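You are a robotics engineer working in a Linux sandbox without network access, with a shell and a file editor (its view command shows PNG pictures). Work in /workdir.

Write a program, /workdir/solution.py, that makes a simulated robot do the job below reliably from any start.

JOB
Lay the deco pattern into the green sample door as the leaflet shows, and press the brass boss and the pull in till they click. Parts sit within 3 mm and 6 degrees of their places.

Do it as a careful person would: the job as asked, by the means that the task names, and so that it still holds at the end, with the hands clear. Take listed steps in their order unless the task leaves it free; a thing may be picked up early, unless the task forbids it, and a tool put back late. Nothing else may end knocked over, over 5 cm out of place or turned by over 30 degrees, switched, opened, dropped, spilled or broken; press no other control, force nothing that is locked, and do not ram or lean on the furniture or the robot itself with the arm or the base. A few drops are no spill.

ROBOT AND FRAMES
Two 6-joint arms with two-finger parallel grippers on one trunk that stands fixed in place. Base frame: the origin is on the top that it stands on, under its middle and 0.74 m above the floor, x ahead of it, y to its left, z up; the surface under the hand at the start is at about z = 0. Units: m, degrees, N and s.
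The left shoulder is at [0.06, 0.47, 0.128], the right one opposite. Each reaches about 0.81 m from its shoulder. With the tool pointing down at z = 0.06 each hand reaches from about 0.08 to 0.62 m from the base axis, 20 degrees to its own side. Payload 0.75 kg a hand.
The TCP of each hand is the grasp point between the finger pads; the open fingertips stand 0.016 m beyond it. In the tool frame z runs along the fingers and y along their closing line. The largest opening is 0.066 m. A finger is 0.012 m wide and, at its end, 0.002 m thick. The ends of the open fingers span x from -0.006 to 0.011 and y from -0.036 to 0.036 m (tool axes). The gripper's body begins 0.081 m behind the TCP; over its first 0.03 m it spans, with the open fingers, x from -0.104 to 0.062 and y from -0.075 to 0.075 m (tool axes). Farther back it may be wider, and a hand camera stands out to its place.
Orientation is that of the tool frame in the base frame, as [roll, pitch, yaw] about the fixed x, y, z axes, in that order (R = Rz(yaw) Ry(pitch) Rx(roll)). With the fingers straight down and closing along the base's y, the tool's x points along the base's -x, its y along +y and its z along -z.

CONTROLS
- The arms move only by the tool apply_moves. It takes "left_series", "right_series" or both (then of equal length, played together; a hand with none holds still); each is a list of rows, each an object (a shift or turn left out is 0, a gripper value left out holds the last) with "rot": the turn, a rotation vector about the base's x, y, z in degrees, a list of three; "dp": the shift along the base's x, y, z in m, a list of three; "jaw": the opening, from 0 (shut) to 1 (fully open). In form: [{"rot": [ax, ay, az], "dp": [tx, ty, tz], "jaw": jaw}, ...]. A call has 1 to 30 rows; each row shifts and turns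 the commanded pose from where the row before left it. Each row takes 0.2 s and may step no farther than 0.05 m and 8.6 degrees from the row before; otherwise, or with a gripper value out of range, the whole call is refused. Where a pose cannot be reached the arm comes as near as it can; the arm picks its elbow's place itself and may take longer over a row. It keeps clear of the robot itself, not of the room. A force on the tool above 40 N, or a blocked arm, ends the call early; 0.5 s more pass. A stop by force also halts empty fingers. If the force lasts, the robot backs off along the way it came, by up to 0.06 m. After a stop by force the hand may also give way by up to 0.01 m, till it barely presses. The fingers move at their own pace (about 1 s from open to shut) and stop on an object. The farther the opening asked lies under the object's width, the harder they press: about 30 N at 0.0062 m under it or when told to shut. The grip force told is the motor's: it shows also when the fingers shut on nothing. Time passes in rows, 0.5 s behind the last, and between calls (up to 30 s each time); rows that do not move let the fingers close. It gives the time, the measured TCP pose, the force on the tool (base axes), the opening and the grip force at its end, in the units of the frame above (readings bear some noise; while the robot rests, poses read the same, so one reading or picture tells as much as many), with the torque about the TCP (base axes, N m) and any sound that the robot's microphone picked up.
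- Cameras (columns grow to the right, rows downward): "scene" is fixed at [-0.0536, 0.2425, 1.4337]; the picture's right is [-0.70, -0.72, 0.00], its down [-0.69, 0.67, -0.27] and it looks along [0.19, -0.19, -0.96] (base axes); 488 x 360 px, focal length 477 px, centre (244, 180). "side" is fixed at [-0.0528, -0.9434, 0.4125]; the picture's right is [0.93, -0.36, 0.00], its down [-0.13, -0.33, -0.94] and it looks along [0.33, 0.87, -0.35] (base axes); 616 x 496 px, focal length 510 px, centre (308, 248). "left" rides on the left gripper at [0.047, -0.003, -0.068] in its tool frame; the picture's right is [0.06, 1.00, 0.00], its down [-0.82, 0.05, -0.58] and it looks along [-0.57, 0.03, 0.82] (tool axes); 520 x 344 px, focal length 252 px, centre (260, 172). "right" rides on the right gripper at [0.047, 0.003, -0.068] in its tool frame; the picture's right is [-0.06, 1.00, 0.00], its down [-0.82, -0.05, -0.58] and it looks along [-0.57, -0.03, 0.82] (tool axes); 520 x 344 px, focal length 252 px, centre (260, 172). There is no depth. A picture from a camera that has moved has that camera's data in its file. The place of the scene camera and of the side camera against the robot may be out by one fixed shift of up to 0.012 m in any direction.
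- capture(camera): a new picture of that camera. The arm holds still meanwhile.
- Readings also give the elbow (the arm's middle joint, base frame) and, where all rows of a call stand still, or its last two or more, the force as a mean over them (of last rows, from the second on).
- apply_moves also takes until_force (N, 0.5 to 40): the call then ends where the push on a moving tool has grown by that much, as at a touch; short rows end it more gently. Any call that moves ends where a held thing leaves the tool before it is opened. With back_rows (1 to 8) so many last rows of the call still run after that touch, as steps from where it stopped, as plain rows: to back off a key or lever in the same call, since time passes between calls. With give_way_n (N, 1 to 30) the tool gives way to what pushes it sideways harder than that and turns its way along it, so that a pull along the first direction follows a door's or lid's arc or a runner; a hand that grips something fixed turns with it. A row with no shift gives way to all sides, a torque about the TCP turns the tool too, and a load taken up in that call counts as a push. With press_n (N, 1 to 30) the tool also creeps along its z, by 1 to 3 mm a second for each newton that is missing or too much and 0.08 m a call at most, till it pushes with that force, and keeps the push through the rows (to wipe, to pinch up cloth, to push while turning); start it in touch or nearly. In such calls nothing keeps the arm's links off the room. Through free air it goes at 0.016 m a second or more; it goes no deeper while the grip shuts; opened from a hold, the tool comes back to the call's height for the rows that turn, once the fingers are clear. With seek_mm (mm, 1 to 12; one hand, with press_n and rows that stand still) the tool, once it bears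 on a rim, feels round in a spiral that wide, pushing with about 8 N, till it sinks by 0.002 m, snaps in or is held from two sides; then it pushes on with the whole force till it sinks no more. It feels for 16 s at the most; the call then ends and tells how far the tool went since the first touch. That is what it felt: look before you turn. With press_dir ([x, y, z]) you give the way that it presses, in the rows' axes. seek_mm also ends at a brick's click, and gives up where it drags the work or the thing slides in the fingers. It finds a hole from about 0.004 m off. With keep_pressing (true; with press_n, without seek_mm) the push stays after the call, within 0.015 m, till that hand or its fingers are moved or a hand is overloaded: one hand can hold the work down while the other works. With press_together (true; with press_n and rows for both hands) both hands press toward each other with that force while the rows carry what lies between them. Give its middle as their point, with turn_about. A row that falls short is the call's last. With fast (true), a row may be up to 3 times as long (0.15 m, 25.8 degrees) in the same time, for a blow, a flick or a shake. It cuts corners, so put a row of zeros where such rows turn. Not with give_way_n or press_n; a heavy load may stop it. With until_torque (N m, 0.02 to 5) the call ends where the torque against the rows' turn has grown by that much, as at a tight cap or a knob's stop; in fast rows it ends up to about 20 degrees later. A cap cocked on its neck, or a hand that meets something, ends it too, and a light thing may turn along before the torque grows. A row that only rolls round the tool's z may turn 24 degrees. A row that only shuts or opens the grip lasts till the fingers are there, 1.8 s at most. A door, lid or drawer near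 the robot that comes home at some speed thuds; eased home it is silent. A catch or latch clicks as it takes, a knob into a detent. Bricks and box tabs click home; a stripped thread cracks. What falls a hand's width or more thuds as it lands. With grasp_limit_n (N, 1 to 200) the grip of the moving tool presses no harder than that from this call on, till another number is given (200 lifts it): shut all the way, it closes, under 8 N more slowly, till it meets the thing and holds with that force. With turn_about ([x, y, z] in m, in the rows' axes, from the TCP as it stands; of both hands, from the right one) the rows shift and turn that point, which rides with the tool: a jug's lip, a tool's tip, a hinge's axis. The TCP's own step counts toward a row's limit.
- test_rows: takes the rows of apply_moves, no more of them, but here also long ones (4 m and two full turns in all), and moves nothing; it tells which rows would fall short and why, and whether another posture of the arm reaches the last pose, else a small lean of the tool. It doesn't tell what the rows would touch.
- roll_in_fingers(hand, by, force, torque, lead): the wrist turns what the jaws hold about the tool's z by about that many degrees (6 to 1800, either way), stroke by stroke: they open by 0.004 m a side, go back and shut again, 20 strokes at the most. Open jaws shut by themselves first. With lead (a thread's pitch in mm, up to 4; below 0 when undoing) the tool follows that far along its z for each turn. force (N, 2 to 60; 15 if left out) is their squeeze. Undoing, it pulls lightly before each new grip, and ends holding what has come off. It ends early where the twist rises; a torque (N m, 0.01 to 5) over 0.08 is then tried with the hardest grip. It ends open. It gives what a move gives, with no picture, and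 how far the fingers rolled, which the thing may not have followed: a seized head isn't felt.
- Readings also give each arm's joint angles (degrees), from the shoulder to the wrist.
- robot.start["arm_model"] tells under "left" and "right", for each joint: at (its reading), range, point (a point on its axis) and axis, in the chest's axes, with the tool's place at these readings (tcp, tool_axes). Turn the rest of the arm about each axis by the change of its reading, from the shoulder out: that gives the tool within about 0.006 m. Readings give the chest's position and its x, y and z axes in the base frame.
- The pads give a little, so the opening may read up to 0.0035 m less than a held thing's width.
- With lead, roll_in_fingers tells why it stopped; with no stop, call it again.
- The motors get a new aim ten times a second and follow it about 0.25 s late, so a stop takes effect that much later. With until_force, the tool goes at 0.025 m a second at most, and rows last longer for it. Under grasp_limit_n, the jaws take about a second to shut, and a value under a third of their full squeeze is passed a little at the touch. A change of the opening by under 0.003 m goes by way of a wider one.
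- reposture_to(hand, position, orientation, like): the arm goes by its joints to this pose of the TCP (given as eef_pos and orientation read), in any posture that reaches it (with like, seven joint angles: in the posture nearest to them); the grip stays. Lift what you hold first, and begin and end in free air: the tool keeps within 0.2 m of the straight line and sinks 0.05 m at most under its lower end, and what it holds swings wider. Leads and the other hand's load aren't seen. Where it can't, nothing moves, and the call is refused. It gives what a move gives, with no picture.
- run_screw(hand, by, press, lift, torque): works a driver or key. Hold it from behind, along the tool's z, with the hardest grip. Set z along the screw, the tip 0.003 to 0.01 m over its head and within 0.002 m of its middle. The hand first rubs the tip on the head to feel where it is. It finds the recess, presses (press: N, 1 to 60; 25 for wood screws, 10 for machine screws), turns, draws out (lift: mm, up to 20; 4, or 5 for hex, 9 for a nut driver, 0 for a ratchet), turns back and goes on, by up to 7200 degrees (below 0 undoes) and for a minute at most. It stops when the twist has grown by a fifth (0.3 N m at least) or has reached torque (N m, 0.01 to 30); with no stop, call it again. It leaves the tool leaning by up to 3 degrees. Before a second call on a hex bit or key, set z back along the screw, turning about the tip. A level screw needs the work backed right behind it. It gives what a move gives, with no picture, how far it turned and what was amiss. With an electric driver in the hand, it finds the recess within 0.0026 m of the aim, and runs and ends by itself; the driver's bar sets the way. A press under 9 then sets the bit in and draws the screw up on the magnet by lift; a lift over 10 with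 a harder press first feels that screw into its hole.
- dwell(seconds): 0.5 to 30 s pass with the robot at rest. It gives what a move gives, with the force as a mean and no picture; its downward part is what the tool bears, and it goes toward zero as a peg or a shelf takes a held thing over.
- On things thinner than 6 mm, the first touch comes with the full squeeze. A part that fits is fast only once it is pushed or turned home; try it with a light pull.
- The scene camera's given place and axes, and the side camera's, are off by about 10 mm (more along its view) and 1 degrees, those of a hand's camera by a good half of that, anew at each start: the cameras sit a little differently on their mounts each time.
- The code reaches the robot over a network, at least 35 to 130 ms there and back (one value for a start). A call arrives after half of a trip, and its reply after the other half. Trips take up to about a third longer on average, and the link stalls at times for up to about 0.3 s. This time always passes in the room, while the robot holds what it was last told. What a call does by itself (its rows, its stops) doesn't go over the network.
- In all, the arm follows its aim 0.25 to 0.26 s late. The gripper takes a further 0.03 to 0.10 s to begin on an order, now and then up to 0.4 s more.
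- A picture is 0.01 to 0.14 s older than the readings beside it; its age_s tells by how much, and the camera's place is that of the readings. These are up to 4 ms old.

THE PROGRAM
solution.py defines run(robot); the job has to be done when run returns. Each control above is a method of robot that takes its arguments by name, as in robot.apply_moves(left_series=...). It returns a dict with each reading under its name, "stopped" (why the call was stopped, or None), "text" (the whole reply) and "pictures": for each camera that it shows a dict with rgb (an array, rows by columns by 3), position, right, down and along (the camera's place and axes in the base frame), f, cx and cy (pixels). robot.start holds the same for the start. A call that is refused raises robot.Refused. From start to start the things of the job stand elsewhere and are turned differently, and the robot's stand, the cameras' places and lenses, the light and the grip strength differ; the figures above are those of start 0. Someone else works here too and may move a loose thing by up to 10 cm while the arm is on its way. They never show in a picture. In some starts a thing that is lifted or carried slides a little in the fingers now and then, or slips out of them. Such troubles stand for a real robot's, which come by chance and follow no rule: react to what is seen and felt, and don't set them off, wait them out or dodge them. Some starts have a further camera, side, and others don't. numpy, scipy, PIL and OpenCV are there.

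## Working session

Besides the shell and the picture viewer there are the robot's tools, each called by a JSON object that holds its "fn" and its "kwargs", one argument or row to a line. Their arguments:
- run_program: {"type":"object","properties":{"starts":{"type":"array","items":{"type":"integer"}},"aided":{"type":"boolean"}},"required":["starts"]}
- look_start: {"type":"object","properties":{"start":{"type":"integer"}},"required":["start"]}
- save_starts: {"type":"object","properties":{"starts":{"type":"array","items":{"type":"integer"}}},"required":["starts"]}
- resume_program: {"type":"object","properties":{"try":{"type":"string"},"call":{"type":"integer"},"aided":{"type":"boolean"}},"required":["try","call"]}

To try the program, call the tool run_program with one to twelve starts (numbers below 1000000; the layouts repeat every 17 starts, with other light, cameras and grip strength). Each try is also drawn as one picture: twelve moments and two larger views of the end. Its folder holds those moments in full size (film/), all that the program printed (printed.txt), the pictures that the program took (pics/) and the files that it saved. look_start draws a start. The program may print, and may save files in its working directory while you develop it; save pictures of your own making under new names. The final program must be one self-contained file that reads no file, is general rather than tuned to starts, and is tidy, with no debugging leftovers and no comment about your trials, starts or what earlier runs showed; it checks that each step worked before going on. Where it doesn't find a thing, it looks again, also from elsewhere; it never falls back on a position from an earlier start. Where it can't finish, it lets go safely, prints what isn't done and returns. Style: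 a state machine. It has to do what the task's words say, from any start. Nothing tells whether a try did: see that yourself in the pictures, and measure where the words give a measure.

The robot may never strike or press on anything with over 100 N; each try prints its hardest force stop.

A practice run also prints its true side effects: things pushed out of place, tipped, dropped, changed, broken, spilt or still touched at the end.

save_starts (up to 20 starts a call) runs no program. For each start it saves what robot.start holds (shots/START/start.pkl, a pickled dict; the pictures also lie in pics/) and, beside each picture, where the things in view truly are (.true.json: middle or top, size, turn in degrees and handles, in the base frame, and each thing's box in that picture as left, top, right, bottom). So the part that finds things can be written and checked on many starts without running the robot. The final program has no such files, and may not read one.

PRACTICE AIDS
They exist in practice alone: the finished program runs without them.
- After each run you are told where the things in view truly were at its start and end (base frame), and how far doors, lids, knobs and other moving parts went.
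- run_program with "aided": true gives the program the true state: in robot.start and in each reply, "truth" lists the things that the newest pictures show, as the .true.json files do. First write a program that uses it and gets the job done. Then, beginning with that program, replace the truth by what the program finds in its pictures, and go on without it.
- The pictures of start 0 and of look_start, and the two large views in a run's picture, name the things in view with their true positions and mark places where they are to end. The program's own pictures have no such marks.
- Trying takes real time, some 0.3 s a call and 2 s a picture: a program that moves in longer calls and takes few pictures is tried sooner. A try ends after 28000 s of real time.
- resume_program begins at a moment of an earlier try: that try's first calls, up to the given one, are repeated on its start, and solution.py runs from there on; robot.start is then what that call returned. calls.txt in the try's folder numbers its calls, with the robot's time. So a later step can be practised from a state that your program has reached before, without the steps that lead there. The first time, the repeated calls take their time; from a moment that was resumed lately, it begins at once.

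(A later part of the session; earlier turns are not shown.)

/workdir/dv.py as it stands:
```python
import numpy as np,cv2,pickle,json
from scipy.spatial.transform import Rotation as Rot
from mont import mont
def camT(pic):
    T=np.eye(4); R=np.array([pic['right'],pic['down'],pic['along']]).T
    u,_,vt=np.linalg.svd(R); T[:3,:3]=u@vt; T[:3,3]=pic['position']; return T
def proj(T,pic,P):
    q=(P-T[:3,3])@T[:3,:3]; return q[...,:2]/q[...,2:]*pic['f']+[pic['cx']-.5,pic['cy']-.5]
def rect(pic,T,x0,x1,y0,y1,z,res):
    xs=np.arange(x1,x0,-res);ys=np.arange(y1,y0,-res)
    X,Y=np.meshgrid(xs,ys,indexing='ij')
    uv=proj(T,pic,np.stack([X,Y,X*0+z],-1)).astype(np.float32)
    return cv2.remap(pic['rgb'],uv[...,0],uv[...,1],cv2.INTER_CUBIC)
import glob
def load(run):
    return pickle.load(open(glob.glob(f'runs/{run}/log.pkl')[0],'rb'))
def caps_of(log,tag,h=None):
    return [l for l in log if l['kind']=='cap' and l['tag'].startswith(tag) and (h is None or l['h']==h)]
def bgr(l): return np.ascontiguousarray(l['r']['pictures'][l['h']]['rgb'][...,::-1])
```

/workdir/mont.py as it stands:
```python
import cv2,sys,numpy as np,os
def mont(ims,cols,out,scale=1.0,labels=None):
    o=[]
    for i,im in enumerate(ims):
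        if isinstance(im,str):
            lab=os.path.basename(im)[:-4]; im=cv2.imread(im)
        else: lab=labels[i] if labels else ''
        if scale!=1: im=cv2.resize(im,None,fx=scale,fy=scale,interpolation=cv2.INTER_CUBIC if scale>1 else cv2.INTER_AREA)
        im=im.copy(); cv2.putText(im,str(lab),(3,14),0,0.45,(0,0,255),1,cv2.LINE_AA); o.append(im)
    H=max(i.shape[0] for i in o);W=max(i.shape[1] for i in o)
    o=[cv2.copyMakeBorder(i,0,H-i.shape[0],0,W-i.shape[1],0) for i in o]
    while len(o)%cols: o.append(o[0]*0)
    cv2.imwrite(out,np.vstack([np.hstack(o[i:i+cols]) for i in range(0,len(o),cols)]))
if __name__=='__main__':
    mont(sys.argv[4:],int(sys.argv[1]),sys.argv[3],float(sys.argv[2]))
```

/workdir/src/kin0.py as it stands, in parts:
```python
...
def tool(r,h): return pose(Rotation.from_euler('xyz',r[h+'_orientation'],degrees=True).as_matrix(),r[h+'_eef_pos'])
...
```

View /workdir/v/a.png

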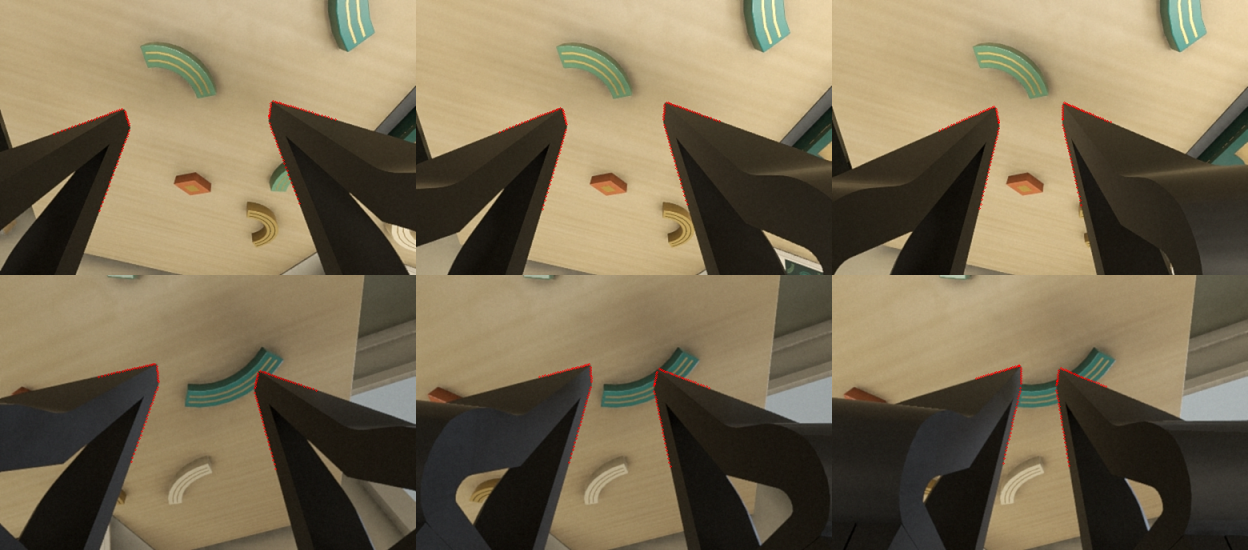

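```bash
cd /workdir; cat > src/10_head.py <<'EOF'
"""Lay the deco pattern into the sample door and press the boss and the pull home.

The arms' readings are only roughly true, so all fine work goes by the hand cameras:
outline models of the fingers, the door and the parts are fitted to their pictures.
A state machine (class Job) takes the parts in the order of the leaflet.

Units are metres, radians and newtons. A pose is a 4 x 4 matrix. A twist is a rotation
vector followed by a shift.
"""
from collections import namedtuple
from itertools import product

import cv2
import numpy as np
from scipy.ndimage import gaussian_filter1d, maximum_filter1d
from scipy.spatial.transform import Rotation

cv2.setNumThreads(1)

MM = 0.001
DEG = np.pi / 180
UP = np.array([0.0, 0.0, 1.0])
DOWN = np.diag([-1.0, 1.0, -1.0])  # the tool's axes with the fingers straight down


# ---------------------------------------------------------------------------- poses

def rot(vector):
    return cv2.Rodrigues(np.array(vector, float))[0]


def rot_z(angle):
    return rot([0, 0, angle])


def rot_vector(matrix):
    return Rotation.from_matrix(matrix).as_rotvec()


def pose(rotation=np.eye(3), position=(0, 0, 0)):
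    result = np.eye(4)
    result[:3, :3], result[:3, 3] = rotation, position
    return result


def shift(x=0.0, y=0.0, z=0.0):
    return pose(position=(x, y, z))


def flat_pose(x, y, yaw, z=0.0):
    return pose(rot_z(yaw), (x, y, z))


def inv(frame):
    return pose(frame[:3, :3].T, -frame[:3, :3].T @ frame[:3, 3])


def apply(frame, points):
    return np.asarray(points) @ frame[:3, :3].T + frame[:3, 3]


def from_twist(twist):
    return pose(rot(twist[:3]), twist[3:])


def to_twist(frame):
    return np.r_[rot_vector(frame[:3, :3]), frame[:3, 3]]


def yaw_of(frame):
    return np.arctan2(frame[1, 0], frame[0, 0])


def tilt_of(frame):
    return np.arccos(min(abs(frame[2, 2]), 1.0))


def levelled(frame, z=0.0):
    return flat_pose(frame[0, 3], frame[1, 3], yaw_of(frame), z)


def wrap(angle):
    return (angle + np.pi) % (2 * np.pi) - np.pi


def norm(vectors):
    return np.linalg.norm(vectors, axis=-1)


def unit(vectors):
    return vectors / np.maximum(norm(vectors), 1e-12)[..., None]


def spread(turn, move):
    """Standard deviations of a twist, from degrees and millimetres (one or three of each)."""
    return np.r_[np.broadcast_to(turn, 3) * DEG, np.broadcast_to(move, 3) * MM]

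EOF
cat > src/20_shapes.py <<'EOF'

# --------------------------------------------------------------------------- shapes

def arc_line(radius, half_angle, facets, middle):
    """Corners of a faceted arc, anticlockwise, whose centre lies at (0, -middle)."""
    angles = np.linspace(-half_angle, half_angle, facets + 1)
    return np.c_[-radius * np.sin(angles), radius * np.cos(angles) - middle]


def circle(radius, facets=24):
    angles = np.arange(facets) * 2 * np.pi / facets
    return radius * np.c_[np.cos(angles), np.sin(angles)]


def rectangle(length, width):
    return np.array([[1, -1], [1, 1], [-1, 1], [-1, -1]]) * [length / 2, width / 2]


def rhombus(length, width):
    return np.array([[1, 0], [0, 1], [-1, 0], [0, -1]]) * [length / 2, width / 2]


def widened(outline, margin):
    along = unit(np.roll(outline, -1, 0) - outline)
    after = np.c_[along[:, 1], -along[:, 0]]
    before = np.roll(after, 1, 0)
    return outline + margin * (before + after) / (1 + (before * after).sum(1))[:, None]


def trace(corners, z, step, closed=True):
    """Points spaced along an anticlockwise outline, and its outward normals there."""
    ends = np.roll(corners, -1, 0) if closed else corners[1:]
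    points, normals = [], []
    for start, end in zip(corners, ends):
        count = max(1, round(norm(end - start) / step))
        along = unit(end - start)
        for share in (np.arange(count) + 0.5) / count:
            points.append([*(start + share * (end - start)), z])
            normals.append([along[1], -along[0], 0.0])
    return np.array(points), np.array(normals)


class Marks:
    """Model points on edges and lines that a camera can see.

    Each has its line's direction and a direction across it. `half` is half the width of a
    thin line (0 for an edge), `wall` the height of the wall below a top rim (minus that,
    at the wall's foot), and `falls` tells that the picture gets darker across the edge.
    """

    FIELDS = ("points", "along", "across", "half", "wall", "falls")

    def __init__(self, points, across, along=None, half=0.0, wall=0.0, falls=False):
        self.points, self.across = points, across
        self.along = np.cross(UP, across) if along is None else along
        self.half, self.wall, self.falls = (
            np.broadcast_to(value, len(points)) for value in (half, wall, falls))

    def __len__(self):
        return len(self.points)

    def __getitem__(self, chosen):
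        return Marks(**{name: getattr(self, name)[chosen] for name in self.FIELDS})

    def moved(self, frame):
        turn = frame[:3, :3].T
        return Marks(apply(frame, self.points), self.across @ turn, self.along @ turn,
                     self.half, self.wall, self.falls)

    @classmethod
    def joined(cls, several):
        return cls(**{name: np.concatenate([getattr(marks, name) for marks in several])
                      for name in cls.FIELDS})


class Prism:
    """An upright solid with an outline, and a map of the distance from that outline."""

    CELL = 0.25 * MM

    def __init__(self, outline, low, high, step):
        self.outline, self.low, self.high = outline, low, high
        self.corner = outline.min(0) - 40 * MM
        columns, rows = ((np.ptp(outline, axis=0) + 80 * MM) / self.CELL).astype(int)
        solid = np.zeros((rows, columns), np.uint8)
        cells = np.round((outline - self.corner) / self.CELL * 16).astype(np.int32)
        cv2.fillPoly(solid, [cells], 1, shift=4)
        self.distances = self.CELL * (cv2.distanceTransform(1 - solid, cv2.DIST_L2, 5)
                                      - cv2.distanceTransform(solid, cv2.DIST_L2, 5) + 0.5)
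        self.rim = Marks(*trace(outline, high, step), wall=high - low)
        self.foot = Marks(*trace(outline, low, 1.5 * step), wall=low - high)

    def distance(self, points):
        """How far points lie outside the outline; it levels off beyond 40 mm."""
        cells = np.round((points[..., :2] - self.corner) / self.CELL).astype(int)
        rows, columns = self.distances.shape
        return self.distances[cells[..., 1].clip(0, rows - 1), cells[..., 0].clip(0, columns - 1)]

    def hides(self, points, eye, margin):
        low = np.clip((self.low - points[:, 2]) / (eye[2] - points[:, 2]), 0, 1)
        high = np.clip((self.high - 0.2 * MM - points[:, 2]) / (eye[2] - points[:, 2]), 0, 1)
        shares = low[:, None] + (high - low)[:, None] * np.linspace(0, 1, 7)
        rays = points[:, None] + shares[..., None] * (eye - points)[:, None]
        return (high > low) & (self.distance(rays).min(1) < margin)


Hold = namedtuple("Hold", "x y yaw width depth cost")  # a place for the fingertips on a part


class Kind:
    """One sort of part. Its frame lies in its underside, with x along its length."""

    def __init__(self, name, colour, prisms, inlays, holds, turns=1, clicks=False):
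        self.name, self.colour, self.prisms, self.holds = name, colour, prisms, holds
        self.turns = turns  # how many equal ways it fits its pocket; 0 for a round part
        self.clicks = clicks
        self.outline = prisms[0].outline
        self.height = prisms[-1].high
        self.radius = max(norm(prism.outline).max() for prism in prisms)
        self.marks = Marks.joined(
            [marks for prism in prisms for marks in (prism.rim, prism.foot)] + inlays)

    def distance(self, points):
        return self.prisms[0].distance(points)

    def hides(self, points, eye, margin):
        return np.any([prism.hides(points, eye, margin) for prism in self.prisms], axis=0)

    def seen_marks(self, eye):
        marks = self.marks
        facing = ((eye - marks.points) * marks.across).sum(1) > 0
        return marks[(facing | (marks.wall >= 0)) & ~self.hides(marks.points, eye, -0.4 * MM)]


def arc_kind(name, colour, inner, outer, half_angle, facets, inlay, hold_angles):
    middle, width = (inner + outer) / 2, outer - inner
    outline = np.vstack([arc_line(outer, half_angle, facets, middle),
                         arc_line(inner, half_angle, facets, middle)[::-1]])
    offset, line_width, line_angle, line_facets = inlay
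    inlays = []
    for radius in (middle - offset, middle + offset):
        line = arc_line(radius, line_angle, line_facets, middle)
        inlays.append(Marks(*trace(line, PART_HEIGHT, 2.5 * MM, False), half=line_width / 2))
    holds = [Hold(-middle * np.sin(angle), middle * (np.cos(angle) - 1), angle, width,
                  9 * MM, 0.0) for angle in np.array(hold_angles) * DEG]
    kind = Kind(name, colour, [Prism(outline, 0, PART_HEIGHT, 2.5 * MM)], inlays, holds)
    kind.middle = middle
    return kind


PART_HEIGHT = 17 * MM
RING = arc_kind("gold half ring", "gold", 35 * MM, 53 * MM, 77 * DEG, 14,
                (3.2 * MM, 1.5 * MM, 71 * DEG, 10), (0,))
TEAL = arc_kind("long teal arc", "teal", 72 * MM, 94 * MM, 38.5 * DEG, 7,
                (3.7 * MM, 1.8 * MM, 35.5 * DEG, 5), (0,))
CREAM = arc_kind("long cream arc", "cream", 72 * MM, 94 * MM, 38.5 * DEG, 7,
                 (3.7 * MM, 1.8 * MM, 35.5 * DEG, 5), (0,))
GREEN = arc_kind("short green arc", "green", 40 * MM, 60 * MM, 44 * DEG, 8,
                 (3.5 * MM, 1.6 * MM, 39 * DEG, 6), (0,))
DIAMOND = Kind("orange diamond", "orange", [Prism(rhombus(54 * MM, 32 * MM), 0, PART_HEIGHT, 2 * MM)],
               [Marks(*trace(rhombus(22 * MM, 13 * MM), PART_HEIGHT, 2 * MM))], [], turns=2)
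BOSS = Kind("round brass boss", "gold",
            [Prism(circle(16.5 * MM, 48), 0, 17 * MM, 2 * MM),
             Prism(circle(11.5 * MM), 17 * MM, 19.5 * MM, 2 * MM),
             Prism(circle(6.5 * MM, 16), 19.5 * MM, 22 * MM, 2 * MM)], [], [], turns=0, clicks=True)
PULL = Kind("brass tab pull", "gold",
            [Prism(rectangle(30 * MM, 14 * MM), 0, 5 * MM, 1.5 * MM),
             Prism(rectangle(34 * MM, 4 * MM), 5 * MM, 28 * MM, 1.5 * MM)], [], [], turns=2, clicks=True)
KINDS = (BOSS, RING, TEAL, CREAM, GREEN, DIAMOND, PULL)

DOOR_OUTLINE = rectangle(250 * MM, 340 * MM)
DOOR_TOP = 21 * MM
POCKET_FLOOR = 16.8 * MM
CLEARANCE = 0.7 * MM


class Pocket:
    """A part's place in the door's frame: x away from the robot, origin on the table."""

    def __init__(self, kind, where, x, y, yaw):
        self.kind, self.name = kind, f"{kind.name} ({where})"
        self.seat = flat_pose(x, y, yaw, POCKET_FLOOR)
        points, normals = trace(widened(kind.outline, CLEARANCE), 0.0, 3 * MM)
        self.floor = Marks(points, normals, falls=True).moved(self.seat)

    def seen_marks(self, eye):
        """The outline of the pale floor: its own edge, or the rim where that hides it."""
        floor = self.floor
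        behind_rim = ((eye - floor.points) * floor.across).sum(1) > 0
        points = floor.points + np.outer(behind_rim, UP * (DOOR_TOP - POCKET_FLOOR))
        return Marks(points, floor.across, falls=True)


def arc_pocket(kind, where, direction, x=0.0, y=0.0):
    angle = direction * DEG
    return Pocket(kind, where, x + kind.middle * np.cos(angle), y + kind.middle * np.sin(angle),
                  angle - np.pi / 2)


# The pattern, step by step as the leaflet numbers it.
STEPS = (
    [Pocket(BOSS, "middle", 0, 0, 0)],
    [arc_pocket(RING, "left", 90), arc_pocket(RING, "right", -90)],
    [arc_pocket(TEAL, "far", 0), arc_pocket(TEAL, "near", 180)],
    [arc_pocket(CREAM, "left", 90), arc_pocket(CREAM, "right", -90)],
    [arc_pocket(GREEN, "far left", -135, 113 * MM, 158 * MM),
     arc_pocket(GREEN, "far right", 135, 113 * MM, -158 * MM),
     arc_pocket(GREEN, "near left", -45, -113 * MM, 158 * MM),
     arc_pocket(GREEN, "near right", 45, -113 * MM, -158 * MM)],
    [Pocket(DIAMOND, "left", 0, 135 * MM, 0), Pocket(DIAMOND, "right", 0, -135 * MM, 0)],
    [Pocket(PULL, "far edge", 113 * MM, -49 * MM, np.pi / 2)],
)
POCKETS = [pocket for step in STEPS for pocket in step]
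DOOR_SLAB = Prism(DOOR_OUTLINE, 2 * MM, DOOR_TOP, 6 * MM)

# Corners of a finger's outline in the tool frame, with y counted from its gripping face:
# up the camera's side, both corners of the tip, up the far side.
FINGER = np.array([[12.93, 14.23, -14], [7.14, 0.12, 16], [-2.88, -0.12, 15.08],
                   [-13.71, 2.92, -14.92]]) * MM
TIP = np.array([2.1, 0.0, 16.0]) * MM  # midway between the fingertips
WIDEST = 66 * MM


def finger_marks(opening):
    marks = []
    for side, (first, count) in product((1, -1), ((0, 24), (1, 10), (2, 24))):
        corners = (FINGER + [0, opening / 2, 0]) * [1, side, 1]
        start, end = corners[first], corners[first + 1]
        points = start + np.linspace(0.08, 0.92, count)[:, None] * (end - start)
        across = np.tile([-0.3 * (first == 0), side, 0.0], (count, 1))
        across = across if first else np.tile([-1.0, 0.0, -0.3], (count, 1))
        marks.append(Marks(points, across, np.tile(unit(end - start), (count, 1)), falls=True))
    return Marks.joined(marks)

EOF
cat > src/30_vision.py <<'EOF'

# --------------------------------------------------------------------------- vision

def camera_pose(picture):
    axes = np.array([picture["right"], picture["down"], picture["along"]], float).T
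    left, _, right = np.linalg.svd(axes)
    return pose(left @ right, picture["position"])


class View:
    """A picture, the best known pose of its camera, and the pixels that show no fingers."""

    def __init__(self, picture, frame):
        self.image = np.asarray(picture["rgb"], np.float32)
        self.frame = frame
        self.focal = picture["f"]
        self.centre = np.array([picture["cx"], picture["cy"]]) - 0.5
        self.clear = np.zeros(self.image.shape[:2], np.uint8)
        self.clear[2:-2, 2:-2] = 1

    @property
    def eye(self):
        return self.frame[:3, 3]

    def project(self, points):
        seen = (points - self.eye) @ self.frame[:3, :3]
        return seen[..., :2] / np.maximum(seen[..., 2:], 1e-3) * self.focal + self.centre

    def colours(self, pixels):
        return cv2.remap(self.image, pixels.astype(np.float32), None, cv2.INTER_LINEAR,
                         borderMode=cv2.BORDER_REPLICATE)

    def shows(self, pixels):
        rows, columns = self.clear.shape
        cells = np.round(pixels).astype(int)
        return self.clear[cells[..., 1].clip(0, rows - 1), cells[..., 0].clip(0, columns - 1)] > 0

    def mask_fingers(self, tool, opening):
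        covered = np.zeros_like(self.clear)
        for side in (1, -1):
            corners = self.project(apply(tool, (FINGER + [0, opening / 2, 0]) * [1, side, 1]))
            near, far = (corners[tip] + 900 * unit(corners[up] - corners[tip])
                         for up, tip in ((0, 1), (3, 2)))
            outline = np.array([near, corners[1], corners[2], far, (near + far) - corners[1]])
            cv2.fillPoly(covered, [np.round(outline).astype(np.int32)], 1)
        self.clear[cv2.dilate(covered, np.ones((7, 7), np.uint8)) > 0] = 0


class Probe:
    """How edge-like the picture is along the normals of projected marks."""

    STEP = 0.5  # pixels between samples

    def __init__(self, view, marks, reach):
        pixels = view.project(marks.points)
        along = unit(view.project(marks.points + 0.1 * MM * marks.along) - pixels)
        across = (view.project(marks.points + 0.1 * MM * marks.across) - pixels) / (0.1 * MM)
        normals = np.c_[along[:, 1], -along[:, 0]]
        scale = (across * normals).sum(1)
        self.view, self.marks, self.pixels = view, marks, pixels
        self.normals = normals * np.sign(scale)[:, None]
        self.offsets = np.arange(-reach - 5, reach + 5 + self.STEP / 2, self.STEP)
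        rays = pixels[:, None] + self.offsets[:, None] * self.normals[:, None]
        colours = view.colours(rays)
        slopes = gaussian_filter1d(colours, 1.4, axis=1, order=1) / self.STEP
        sharp = slopes - gaussian_filter1d(slopes, 7.0, axis=1)
        contrast = norm(sharp) / np.sqrt(3)
        contrast[marks.falls] = np.maximum(-slopes[marks.falls, :, 0], 0)
        lines = marks.half > 0
        if lines.any():
            half = np.maximum(marks.half[lines] * abs(scale[lines]), 1.0) / self.STEP
            index = np.arange(len(self.offsets)) + np.zeros((len(half), 1), int)
            sides = [np.take_along_axis(
                slopes[lines], (index + sign * np.round(half).astype(int)[:, None]).clip(
                    0, len(self.offsets) - 1)[..., None], 1) for sign in (-1, 1)]
            contrast[lines] = np.sqrt(np.maximum(-(sides[0] * sides[1]).mean(2), 0))
        self.contrast = contrast * view.shows(rays)
        level = gaussian_filter1d(colours.mean(2), 6.0, axis=1)
        faint = np.where(marks.falls, 2.5, 1.0)[:, None] * (1.0 + 0.014 * level)
        crests = self.contrast >= maximum_filter1d(self.contrast, 5, axis=1)
        self.strength = crests * self.contrast ** 2 / (self.contrast ** 2 + faint ** 2)
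        foot = view.project(marks.points - np.outer(marks.wall, UP)) - pixels
        facing = ((view.eye - marks.points) * marks.across).sum(1) > 0
        wall = abs((foot * self.normals).sum(1)) * facing
        self.noise = np.where((wall > 0.3) & (wall < 3), 0.6 + 0.5 * wall, 0.5)
        self.noise = np.where(lines, 0.35, self.noise) * np.where(marks.wall < 0, 1.5, 1.0)

    def jacobian(self, pivot):
        """Pixels that each mark moves along its normal, for a twist in the pivot's frame."""
        axes = pivot[:3, :3]
        arms = self.marks.points - pivot[:3, 3]
        motions = [np.cross(axis, arms) for axis in axes.T] + list(axes.T)
        return np.stack([((self.view.project(self.marks.points + 1e-5 * motion) - self.pixels)
                          * self.normals).sum(1) / 1e-5 for motion in motions], axis=1)

    def softened(self, blur):
        """For each offset, the strength of the best edge nearby, fading over `blur` pixels."""
        result = self.strength.copy()
        for steps in range(1, min(int(2.5 * blur / self.STEP), len(self.offsets) - 1) + 1):
            faded = self.strength * np.exp(-0.5 * (steps * self.STEP / blur) ** 2)
            np.maximum(result[:, steps:], faded[:, :-steps], out=result[:, steps:])
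            np.maximum(result[:, :-steps], faded[:, steps:], out=result[:, :-steps])
        return result

    def support(self, offsets, table):
        index = ((offsets - self.offsets[0]) / self.STEP + 0.5).astype(np.int32)
        return table[np.arange(len(table)), index.clip(0, len(self.offsets) - 1)]

    def nearest(self, blur):
        """For each mark, the offset and the strength of the best edge nearby."""
        rows = np.arange(len(self.strength))
        faded = self.strength * np.exp(-0.5 * (self.offsets / blur) ** 2)
        best = faded[:, 1:-1].argmax(1) + 1
        before, peak, after = (self.contrast[rows, best + k] for k in (-1, 0, 1))
        fine = 0.5 * (before - after) / np.minimum(before - 2 * peak + after, -1e-6)
        return self.offsets[best] + self.STEP * fine.clip(-0.5, 0.5), faded[rows, best]


# quality: the share of the marks in view that lie on edges; sigma: what doubt remains.
Fit = namedtuple("Fit", "frame quality count information sigma")


def fit_model(view, seen_marks, guess, sigma, pivot=None, loose=1.0):
    """Fit a model's pose to a picture.

    seen_marks(eye) gives its marks for a camera place in the model's frame. `sigma` is the
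    doubt in the guess, as a twist in the frame `pivot`. A swarm of trial poses finds the
    right edges within `loose` times that doubt, and least squares settle on them.
    """
    pivot = guess if pivot is None else pivot
    hung = inv(pivot) @ guess

    def probe_at(twist, reach):
        frame = pivot @ from_twist(twist) @ hung
        marks = seen_marks(apply(inv(frame), view.eye)).moved(frame)
        marks = marks[view.shows(view.project(marks.points))]
        if len(marks) < 12:
            return None, None
        return Probe(view, marks, reach), pose(pivot[:3, :3], (pivot @ from_twist(twist))[:3, 3])

    lost = Fit(guess, 0.0, 0, np.zeros((6, 6)), sigma)
    random = np.random.default_rng(0)
    twist, wide = np.zeros(6), sigma * loose
    for scatter in (1.0, 0.3):
        probe, centre = probe_at(twist, 3)
        if probe is None:
            return lost
        jacobian = probe.jacobian(centre)
        swing = np.median(norm(jacobian * wide)) * scatter
        probe, _ = probe_at(twist, int(min(3.5 * swing + 3, 60)))
        some = slice(None, None, 1 + len(jacobian) // 250)
        swarm = random.normal(size=(2000, 6)) * wide * scatter
        blur = max(swing / 3, 1.0)
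        while True:
            support = probe.support((swarm @ jacobian[some].T).astype(np.float32),
                                    probe.softened(blur)[some]).mean(1)
            support -= 0.004 * (((twist + swarm) / wide) ** 2).sum(1)
            best = swarm[np.argsort(-support)[:40]]
            if blur < 0.9:
                break
            blur *= 0.65
            shape = np.linalg.cholesky(np.linalg.inv(
                jacobian.T @ jacobian / len(jacobian) / (0.7 * blur) ** 2
                + np.diag(4 / (wide * scatter) ** 2)))
            swarm = np.vstack([best, np.repeat(best, 20, 0) + random.normal(size=(800, 6)) @ shape.T])
        twist = twist + best[0]
    for blur in (2.0, 1.5, 1.0, 1.0):
        probe, centre = probe_at(twist, 2)
        if probe is None:
            return lost
        jacobian = probe.jacobian(centre)
        offsets, strength = probe.nearest(blur)
        step = np.zeros(6)
        for _ in range(4):
            misses = (offsets - jacobian @ step) / probe.noise
            weights = strength / probe.noise ** 2 / (1 + (misses / blur) ** 2) / 4
            information = jacobian.T @ (weights[:, None] * jacobian)
            posterior = np.linalg.inv(information + np.diag(sigma ** -2.0))
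            step = posterior @ (jacobian.T @ (weights * offsets) - twist / sigma ** 2)
        twist = twist + step
    return Fit(pivot @ from_twist(twist) @ hung, float(strength.mean()), len(strength),
               information, np.sqrt(np.diag(posterior)))


def door_marks(eye, seated):
    """The door's marks, given the parts in it as {pocket: pose in the door's frame}."""
    rim = DOOR_SLAB.rim
    rim = rim[((eye - rim.points) * rim.across).sum(1) < 0]
    marks = [rim] + [pocket.seen_marks(eye) for pocket in POCKETS if pocket not in seated]
    return Marks.joined(marks)

EOF
cat > build.sh <<'EOF'
#!/bin/bash
cd /workdir; cat src/[1-8]*.py > lib.py
EOF
chmod +x build.sh; ./build.sh; cat >> dv.py <<'EOF'
def toolT(r,h):
    T=np.eye(4);T[:3,:3]=Rot.from_euler('xyz',r[h+'_orientation'],degrees=True).as_matrix();T[:3,3]=r[h+'_eef_pos'];return T
def draw(view,marks,scale=1,im=None,col=(0,0,255)):
    if im is None: im=cv2.resize(view.image[...,::-1].astype(np.uint8),None,fx=scale,fy=scale,interpolation=cv2.INTER_CUBIC)
    uv=view.project(marks.points)
    for u in uv[view.shows(uv)]: cv2.circle(im,tuple(int(round(((a+.5)*scale-.5)*8)) for a in u),6,col,-1,cv2.LINE_AA,3)
    return im
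EOF
cat > t3.py <<'EOF'
from dv import *
from lib import *
import time
ims=[]
for s in range(17):
    d=pickle.load(open(f'shots/{s}/start.pkl','rb'))
    o=[]
    for h in('left','right'):
        pic=d['pictures'][h];M=inv(toolT(d,h))@camera_pose(pic)
        v=View(pic,M);t=time.time();w=d[h+'_grip_width'];mk=finger_marks(w)
        f=fit_model(v,lambda e:mk,np.eye(4),spread(0.6,[5,4,7]),pivot=shift(*M[:3,3]))
        Mt=inv(f.frame)@M
        o.append(f"{np.round((Mt[:3,3]-M[:3,3])*1000,1)} {np.round(rot_vector(Mt[:3,:3]@M[:3,:3].T)/DEG,1)} q{f.quality:.2f} n{f.count}")
    print(s,*o,round(time.time()-t,2))
print(f.sigma/spread(1,1))
EOF
python3 t3.py
```

```text
0 [-7.8 -6.5  1.8] [0.3 0.3 0.5] q0.96 n116 [-9.4  0.9 11.8] [0.  0.  0.1] q0.95 n116 0.05
1 [-2.   1.9  1.3] [-0.1 -0.2 -0.3] q0.83 n116 [0.  5.8 1.6] [ 0.2 -0.1 -0.1] q0.99 n116 0.04
2 [-9.6 -1.6 -1.5] [ 0.3 -0.  -0.9] q0.98 n116 [-8.3  2.4  3.1] [ 0.3 -0.3 -0.1] q0.98 n116 0.05
3 [-3.2 -1.9 10.4] [-0.5 -0.2  0.1] q0.97 n116 [ 7.8  2.4 -3.1] [-0.4  0.1  0.5] q0.87 n116 0.05
4 [ 11.7  -3.  -11.5] [-0.1 -0.1 -0.2] q0.98 n116 [-0.   3.5 -5. ] [ 0.5 -0.1 -0.3] q0.80 n116 0.05
5 [-2.1 -9.2  5.9] [-0.2 -0.7  0.4] q0.95 n116 [ 6.1  5.  -7.8] [-0.1 -0.1  0.1] q0.95 n116 0.04
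6 [-4.2  2.  -2.5] [-0.1  0.3 -0.6] q0.97 n116 [  4.7   0.  -11.1] [-0.1 -0.2  0.3] q0.73 n116 0.05
7 [ 9.8 -4.8  0.3] [ 0.   0.1 -0.4] q0.93 n116 [ 0.8  0.1 -4.7] [ 0.4  0.  -0.3] q0.96 n116 0.03
8 [-1.1  3.7 -8. ] [-0.3 -0.1 -0.3] q0.88 n116 [ 1.6 -7.6 -8.4] [ 0.1 -0.1  0.7] q0.71 n116 0.03
9 [-1.9  0.2 10.9] [-0.2 -0.1  0.4] q0.98 n116 [ 1.4 -0.9 -6.5] [ 0.6 -0.1  0. ] q0.86 n116 0.03
10 [3.4 0.9 0.9] [ 0.1  0.1 -0.5] q0.95 n116 [-2.  -0.5 -5.8] [ 0.1 -0.1 -0.4] q0.76 n116 0.03
11 [-1.1 -2.4  3.6] [-0.4  0.1  0. ] q0.97 n116 [-4.7 -1.6  6.6] [0.  0.4 0.7] q0.90 n116 0.03
12 [-7.6 -4.4  8.1] [-0.1 -0.  -0.3] q0.95 n116 [ 3.9  0.9 -1.4] [ 0.2 -0.2  0.1] q0.95 n116 0.03
13 [-2.9  0.7 -2.6] [-0.3  0.1 -0.1] q0.96 n116 [-4.2  5.   9. ] [-0.4  0.2  0.5] q0.80 n116 0.03
14 [-12.3  -0.1   8.9] [-0.1  0.1 -0.4] q0.74 n116 [ 2.5  2.  -2. ] [ 0.1 -0.3 -0. ] q0.91 n116 0.03
15 [  2.1   1.2 -10.2] [-0.   0.  -0.2] q0.93 n116 [-2.7  5.9 -0.2] [-0.2  0.1  0.2] q0.97 n116 0.05
16 [-4.3  3.   2.8] [-0.2 -0.  -0.4] q0.96 n116 [-5.7  0.5 -3.8] [ 0.4 -0.3  0.6] q0.80 n116 0.04
[0.34188287 0.30421627 0.17767934 0.34792688 0.6476529  0.31559732]
```

```bash
cd /workdir; cat > src/35_search.py <<'EOF'

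class TopView:
    """A view laid flat onto a level plane: rows run along y and columns along x."""

    def __init__(self, view, z, low, high, cell):
        self.low, self.cell = np.array(low, float), cell
        xs, ys = np.meshgrid(np.arange(low[0], high[0], cell), np.arange(low[1], high[1], cell))
        self.points = np.dstack([xs, ys, np.full_like(xs, z)])
        pixels = view.project(self.points)
        self.valid = view.shows(pixels) & ((self.points - view.eye) @ view.frame[:3, 2] > 0.02)
        pixel_size = view.eye[2] / view.focal
        image = cv2.GaussianBlur(view.image, (0, 0), max(0.4 * cell / pixel_size, 0.3))
        self.image = cv2.remap(image, pixels.astype(np.float32), None, cv2.INTER_LINEAR,
                               borderMode=cv2.BORDER_REPLICATE)

    def patch(self, radius, yaw):
        """The points of a square template, in the frame of a thing turned by yaw."""
        count = int(radius / self.cell) + 1
        xs, ys = np.meshgrid(*[np.arange(-count, count + 1) * self.cell] * 2)
        return np.dstack([xs, ys, 0 * xs]) @ rot_z(yaw)

    def sweep(self, features, template, yaws):
        """For each cell, the best match of template(yaw) with the features, and its yaw."""
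        best = np.full(features.shape[:2], -np.inf, np.float32)
        best_yaw = np.zeros(best.shape)
        for yaw in yaws:
            kernel = template(yaw).astype(np.float32)
            pad = [len(kernel) // 2] * 4
            padded = cv2.copyMakeBorder(features.astype(np.float32), *pad, cv2.BORDER_CONSTANT)
            score = cv2.matchTemplate(padded, kernel, cv2.TM_CCORR)
            best_yaw[score > best] = yaw
            best = np.maximum(best, score)
        return best, best_yaw


def guess_door(view, low, high, yaws, seated=()):
    """A rough pose of the door, from where the picture is green."""
    top = TopView(view, DOOR_TOP, low, high, 4 * MM)
    red, green = top.image[..., 0], top.image[..., 1]
    greenness = np.clip(12 * ((green - red) / (green + red + 10) - 0.03), -1, 1) * top.valid

    def template(yaw):
        points = top.patch(0.25, yaw)
        outside = DOOR_SLAB.distance(points)
        kernel = 1.0 * (outside < 0) - 1.0 * ((outside > 0) & (outside < 25 * MM))
        for pocket in POCKETS:
            inside = pocket.kind.distance(apply(inv(pocket.seat), points)) < CLEARANCE
            kernel[inside] = 0 if pocket in seated else -2
        return kernel / abs(kernel).sum()

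    score, yaw = top.sweep(greenness, template, yaws)
    cell = np.unravel_index(score.argmax(), score.shape)
    return flat_pose(*top.points[cell][:2], yaw[cell]), float(score[cell])

EOF
./build.sh; cat > t4.py <<'EOF'
from dv import *
from lib import *
import time
out={}
for s in (1,4,6,11):
    st,log=load(f'005_start{s}')
    pic=caps_of(log,'scene')[0]['r']['pictures']['scene'];v=View(pic,camera_pose(pic));t=time.time()
    D,sc=guess_door(v,(0.1,-0.3),(0.5,0.3),np.arange(-20,21,4)*DEG)
    f=fit_model(v,lambda e:door_marks(e,{}),D,spread([1,1,3],[6,6,12]))
    print(s,'scene',f.frame[:3,3].round(4),round(yaw_of(f.frame)/DEG,1),round(sc,2),round(f.quality,2),round(time.time()-t,2))
    D=flat_pose(round(f.frame[0,3]/.05)*.05,round((f.frame[1,3]-.01)/.05)*.05+.01,0)
    for h in('left','right'):
        mk=finger_marks(0.066);pic=st['pictures'][h];M=inv(toolT(st,h))@camera_pose(pic)
        M=inv(fit_model(View(pic,M),lambda e:mk,np.eye(4),spread(0.6,[5,4,7]),pivot=shift(*M[:3,3])).frame)@M
        for l in caps_of(log,'survey',h)+caps_of(log,'door',h)+caps_of(log,'part',h):
            T=toolT(l['r'],h);v=View(l['r']['pictures'][h],T@M);v.mask_fingers(T,0.066)
            G,sc=guess_door(v,D[:2,3]-.08,D[:2,3]+.08,np.arange(-8,9,2)*DEG)
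            if sc<0.15: continue
            f=fit_model(v,lambda e:door_marks(e,{}),G,spread([2.5,2.5,2],[8,8,12]))
            Tt=D@inv(f.frame)@T
            if f.quality>0.5 and f.count>150: out.setdefault((s,h),[]).append((T,Tt,f.information,l['r'][h+'_joint angles'],D,M))
            if s in(4,11): print('  ',h,l['tag'][:6],round(sc,2),round(f.quality,2),f.count,((Tt[:3,3]-T[:3,3])/MM).round(1),(rot_vector(Tt[:3,:3]@T[:3,:3].T)/DEG).round(1))
pickle.dump(out,open('cal0.pkl','wb'))
print({k:len(v) for k,v in out.items()})
EOF
python3 t4.py
```

```text
1 scene [0.3025 0.0135 0.0327] -0.4 0.64 0.93 0.31
4 scene [ 0.3037 -0.0229 -0.0225] -0.9 0.68 0.89 0.28
   left survey 0.22 0.95 983 [  6.  -47.4   1.4] [ 1.2 -2.1  0.9]
   left door 0.17 0.93 688 [  3.2 -47.9   1.1] [ 1.8 -1.7 -0. ]
   right survey 0.17 0.93 667 [ -0.5 -50.5   0.2] [-0.1 -0.6  1.1]
   right survey 0.22 0.94 979 [  0.6 -50.1  -0.1] [ 0.4 -0.5  1.1]
   right door 0.21 0.93 718 [ -0.3 -49.8   0.6] [ 0.2 -0.5  1.4]
   right door 0.19 0.89 695 [  1.2 -47.8   0.3] [ 0.1 -0.8  1.3]
6 scene [ 0.3028 -0.0673  0.0203] 0.9 0.67 0.91 0.29
11 scene [0.2394 0.0823 0.0386] -0.5 0.65 0.92 0.29
   left survey 0.21 0.93 994 [1.4 5.3 2. ] [ 0.7  1.6 -1.5]
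   left door 0.17 0.88 763 [0.7 3.9 1.3] [ 0.3  1.7 -1.3]
   left door 0.18 0.9 807 [3.  2.9 0.7] [ 0.2  1.  -1.5]
   left part r 0.18 0.9 1038 [-0.   3.7 -0.1] [ 0.2  1.2 -1.3]
   right survey 0.18 0.94 887 [-7.2  5.2 -3.6] [ 1.3 -0.5 -2.9]
   right part l 0.17 0.9 871 [-0.5  2.2 -1.3] [ 1.3 -1.1 -3. ]
{(1, 'left'): 3, (1, 'right'): 3, (4, 'left'): 2, (4, 'right'): 4, (6, 'left'): 1, (6, 'right'): 4, (11, 'left'): 4, (11, 'right'): 2}
```

```bash
cd /workdir; cat > src/40_kin.py <<'EOF'

# ----------------------------------------------------------------------- kinematics

class Linkage:
    """The geometry of one arm: waist, shoulder, elbow and a three-joint wrist."""

    def __init__(self, start, side):
        model = start["arm_model"][side]
        points = np.array(model["point"])
        self.shoulder = points[1] + start["chest position"]
        self.upper = norm(points[3] - points[1])
        self.fore = norm(points[5] - points[3])
        self.hand = norm(model["tcp"] - points[5])

    def polar(self, tool):
        """A pose as waist angle, wrist radius and height, lean (two) and roll."""
        x, y, height = tool[:3, 3] - self.hand * tool[:3, 2] - self.shoulder
        waist = np.arctan2(y, x)
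        turn = rot_z(-waist) @ tool[:3, :3] @ DOWN
        axis = np.array([-turn[1, 2], turn[0, 2], 0.0])
        lean = unit(axis) * np.arctan2(norm(axis), turn[2, 2])
        return np.array([waist, np.hypot(x, y), height, *lean[:2], yaw_of(rot(-lean) @ turn)])

    def from_polar(self, polar):
        waist, radius, height, side_lean, lean, roll = polar
        turn = rot_z(waist) @ rot([side_lean, lean, 0]) @ rot_z(roll) @ DOWN
        wrist = self.shoulder + [radius * np.cos(waist), radius * np.sin(waist), height]
        return pose(turn, wrist + self.hand * turn[:, 2])

    def joints(self, tool):
        """A point on each joint's axis, and these axes."""
        wrist = tool[:3, 3] - self.hand * tool[:3, 2]
        span = wrist - self.shoulder
        reach = norm(span)
        level = unit(np.array([-span[1], span[0], 0.0]))
        cosine = (self.upper ** 2 + reach ** 2 - self.fore ** 2) / (2 * self.upper * reach)
        elbow = self.shoulder + self.upper * rot(-level * np.arccos(min(cosine, 1))) @ unit(span)
        forearm = unit(wrist - elbow)
        pitch = unit(np.cross(forearm, tool[:3, 2]))
        return (np.array([self.shoulder, self.shoulder, elbow, wrist, wrist, wrist]),
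                np.array([UP, level, level, forearm, pitch, tool[:3, 2]]))

    def jacobian(self, tool):
        """The twist of the tool (base axes, about the TCP) for a turn of each joint."""
        points, axes = self.joints(tool)
        return np.vstack([axes.T, np.cross(axes, tool[:3, 3] - points).T])

    def loads(self, tool):
        """Roughly the torque of the arm's own weight on each joint, in N m."""
        points, axes = self.joints(tool)
        shoulder, elbow, wrist = points[1:4]
        weights = ((1, 8.0, (shoulder + 2 * elbow) / 3), (2, 6.0, (elbow + wrist) / 2),
                   (5, 7.0, (wrist + tool[:3, 3]) / 2 - 0.01 * tool[:3, 0]))
        torques = np.zeros(6)
        for last, weight, centre in weights:
            torques[:last + 1] -= weight * (np.cross(centre - points, UP) * axes).sum(1)[:last + 1]
        return torques

EOF
./build.sh; cat > t4.py <<'EOF'
from dv import *
from lib import *
out={}
DOORS={1:(0.3,0.01),4:(0.3,0.01),6:(0.3,-0.09),11:(0.25,0.06)}
for s in (1,4,6,11):
    st,log=load(f'005_start{s}')
    D=flat_pose(*DOORS[s],0)
    for h in('left','right'):
        mk=finger_marks(0.066);pic=st['pictures'][h];M=inv(toolT(st,h))@camera_pose(pic)
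        M=inv(fit_model(View(pic,M),lambda e:mk,np.eye(4),spread(0.6,[5,4,7]),pivot=shift(*M[:3,3])).frame)@M
        G=D;prev=st;dirs=np.zeros(6);n=0
        for l in log:
            if l['kind']=='move' and l['h']==h:
                dq=np.delete(np.array(l['r'][h+'_joint angles'])-prev[h+'_joint angles'],2);dirs=np.where(abs(dq)>0.5,np.sign(dq),dirs);prev=l['r']
            if l['kind']!='cap' or l['h']!=h or l['tag']=='jaw':continue
            T=toolT(l['r'],h);v=View(l['r']['pictures'][h],T@M);v.mask_fingers(T,0.066)
            G,sc=guess_door(v,D[:2,3]-.04,D[:2,3]+.04,np.arange(-6,7,2)*DEG)
            if sc<0.02: continue
            f=fit_model(v,lambda e:door_marks(e,{}),G,spread([2.5,2.5,2],[8,8,12]))
            Tt=D@inv(f.frame)@T
            if f.quality>0.6 and f.count>200: out.setdefault((s,h),[]).append((T,Tt,f,dirs,D,M,Linkage(st,h)))
pickle.dump(out,open('cal0.pkl','wb'))
print({k:len(v) for k,v in out.items()})
for key in [(4,'left'),(6,'right'),(11,'right')]:
  print(key)
  for T,Tt,f,dirs,D,M,K in out[key]:
    e=np.r_[rot_vector(Tt[:3,:3]@T[:3,:3].T),Tt[:3,3]-T[:3,3]]
    print(f.count,(e/spread(1,1)).round(1),'dq',(np.linalg.solve(K.jacobian(T),e)/DEG).round(1),dirs.astype(int),K.loads(T)[1:5].round(1))
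EOF
python3 t4.py
```

```text
{(1, 'left'): 5, (1, 'right'): 6, (4, 'left'): 7, (4, 'right'): 6, (6, 'left'): 4, (6, 'right'): 5, (11, 'left'): 5, (11, 'right'): 6}
(4, 'left')
495 [ 2.3 -1.4  1.   3.   3.7  1.5] dq [-0.7  0.3 -0.5  2.3  0.8 -1.3] [ 1  1 -1  0  1 -1] [ 2.2  2.8 -0.  -0.1]
983 [ 1.2 -2.1  0.9  6.   2.6  1.4] dq [-0.2  0.2 -0.4  2.2  0.7 -0.7] [ 1  1 -1  0  1 -1] [ 2.2  2.8 -0.  -0.1]
688 [ 1.8 -1.7 -0.   3.2  2.1  1.1] dq [-0.6  0.4 -0.6  2.1  0.9 -1.1] [-1  1 -1  0 -1 -1] [ 5.1  2.8 -0.  -0.1]
341 [ 1.3 -1.9  0.   4.6  1.   1.1] dq [-0.4  0.5 -1.   2.2  1.3 -0.9] [ 1  1 -1  1 -1 -1] [5.9 3.  0.1 0. ]
738 [ 1.9 -1.7  0.4  3.3 -0.3 -0.5] dq [-0.7  1.1 -1.8  2.5  1.3 -1.3] [-1  1 -1  1  1 -1] [ 7.2  2.9  0.1 -0.1]
472 [ 1.4 -1.5  0.3  0.1 -1.3 -0.6] dq [-0.8  0.7 -1.2  2.2  0.9 -1.4] [ 1  1 -1  1 -1  1] [ 7.5  3.1 -0.1  0.1]
705 [ 2.4 -0.6 -0.2  2.2  3.7 -0. ] dq [-0.7  0.5 -0.5  2.5  0.8 -1.4] [-1  1 -1  1 -1 -1] [3.4 2.9 0.1 0. ]
(6, 'right')
955 [ 3.4  0.9 -2.4 -8.8  4.   0.6] dq [-0.7 -1.6  1.   3.7 -1.1  2.3] [ 1  1 -1 -1  1 -1] [ 2.2  2.8  0.  -0.1]
766 [  2.6   2.4  -2.4 -11.6   1.2   0.4] dq [-0.3 -1.5  0.9  3.9 -1.2  2.9] [ 1 -1  1 -1  1  1] [ 2.2  2.9  0.  -0.1]
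888 [ 2.9  1.7 -3.9 -8.3  2.6  1.1] dq [-0.7 -1.5  1.6  3.7 -1.8  2.3] [-1  1 -1 -1 -1 -1] [ 5.1  2.8 -0.  -0.1]
630 [ 3.3  1.8 -3.3 -3.   2.9  2.3] dq [-0.9 -1.5  2.3  3.5 -2.5  2.1] [-1  1 -1  1  1 -1] [ 7.3  2.9 -0.1 -0.1]
442 [ 3.6  2.3 -3.6 -5.5  3.4  4. ] dq [-0.5 -1.9  2.8  3.5 -2.9  2.6] [ 1  1  1  1 -1  1] [7.5 3.1 0.1 0.1]
(11, 'right')
887 [ 1.3 -0.5 -2.9 -7.2  5.1 -3.6] dq [ 1.3 -0.5  0.8  1.1 -1.8  4.6] [ 1  1 -1  0  1  0] [ 2.2  2.8  0.  -0.1]
541 [ 1.3 -0.  -2.9 -8.5  4.5 -5.4] dq [ 1.3  0.   0.8  1.  -2.1  4.6] [ 1  1 -1  0  1  0] [ 2.2  2.9  0.  -0.1]
504 [ 1.2 -0.8 -3.3 -4.3  3.5 -3.4] dq [ 0.4 -0.7  1.4  0.9 -2.2  3.6] [-1  1 -1  0 -1  0] [ 5.1  2.8 -0.  -0.1]
449 [ 1.5 -0.2 -3.4 -4.   4.2 -3.4] dq [ 0.5 -0.4  1.2  0.3 -2.5  3.9] [ 1  1 -1  1 -1 -1] [ 5.9  3.  -0.1  0. ]
553 [ 1.7 -0.1 -3.4 -5.1  4.6 -2.2] dq [ 0.9 -0.5  0.9  0.8 -1.9  4.1] [ 1  1 -1 -1  1  1] [2.5 2.9 0.  0.1]
871 [ 1.3 -1.1 -3.  -0.5  2.1 -1.3] dq [ 0.  -1.6  3.2  0.5 -3.3  3. ] [-1  1 -1  1  1 -1] [ 7.4  3.  -0.1 -0. ]
```

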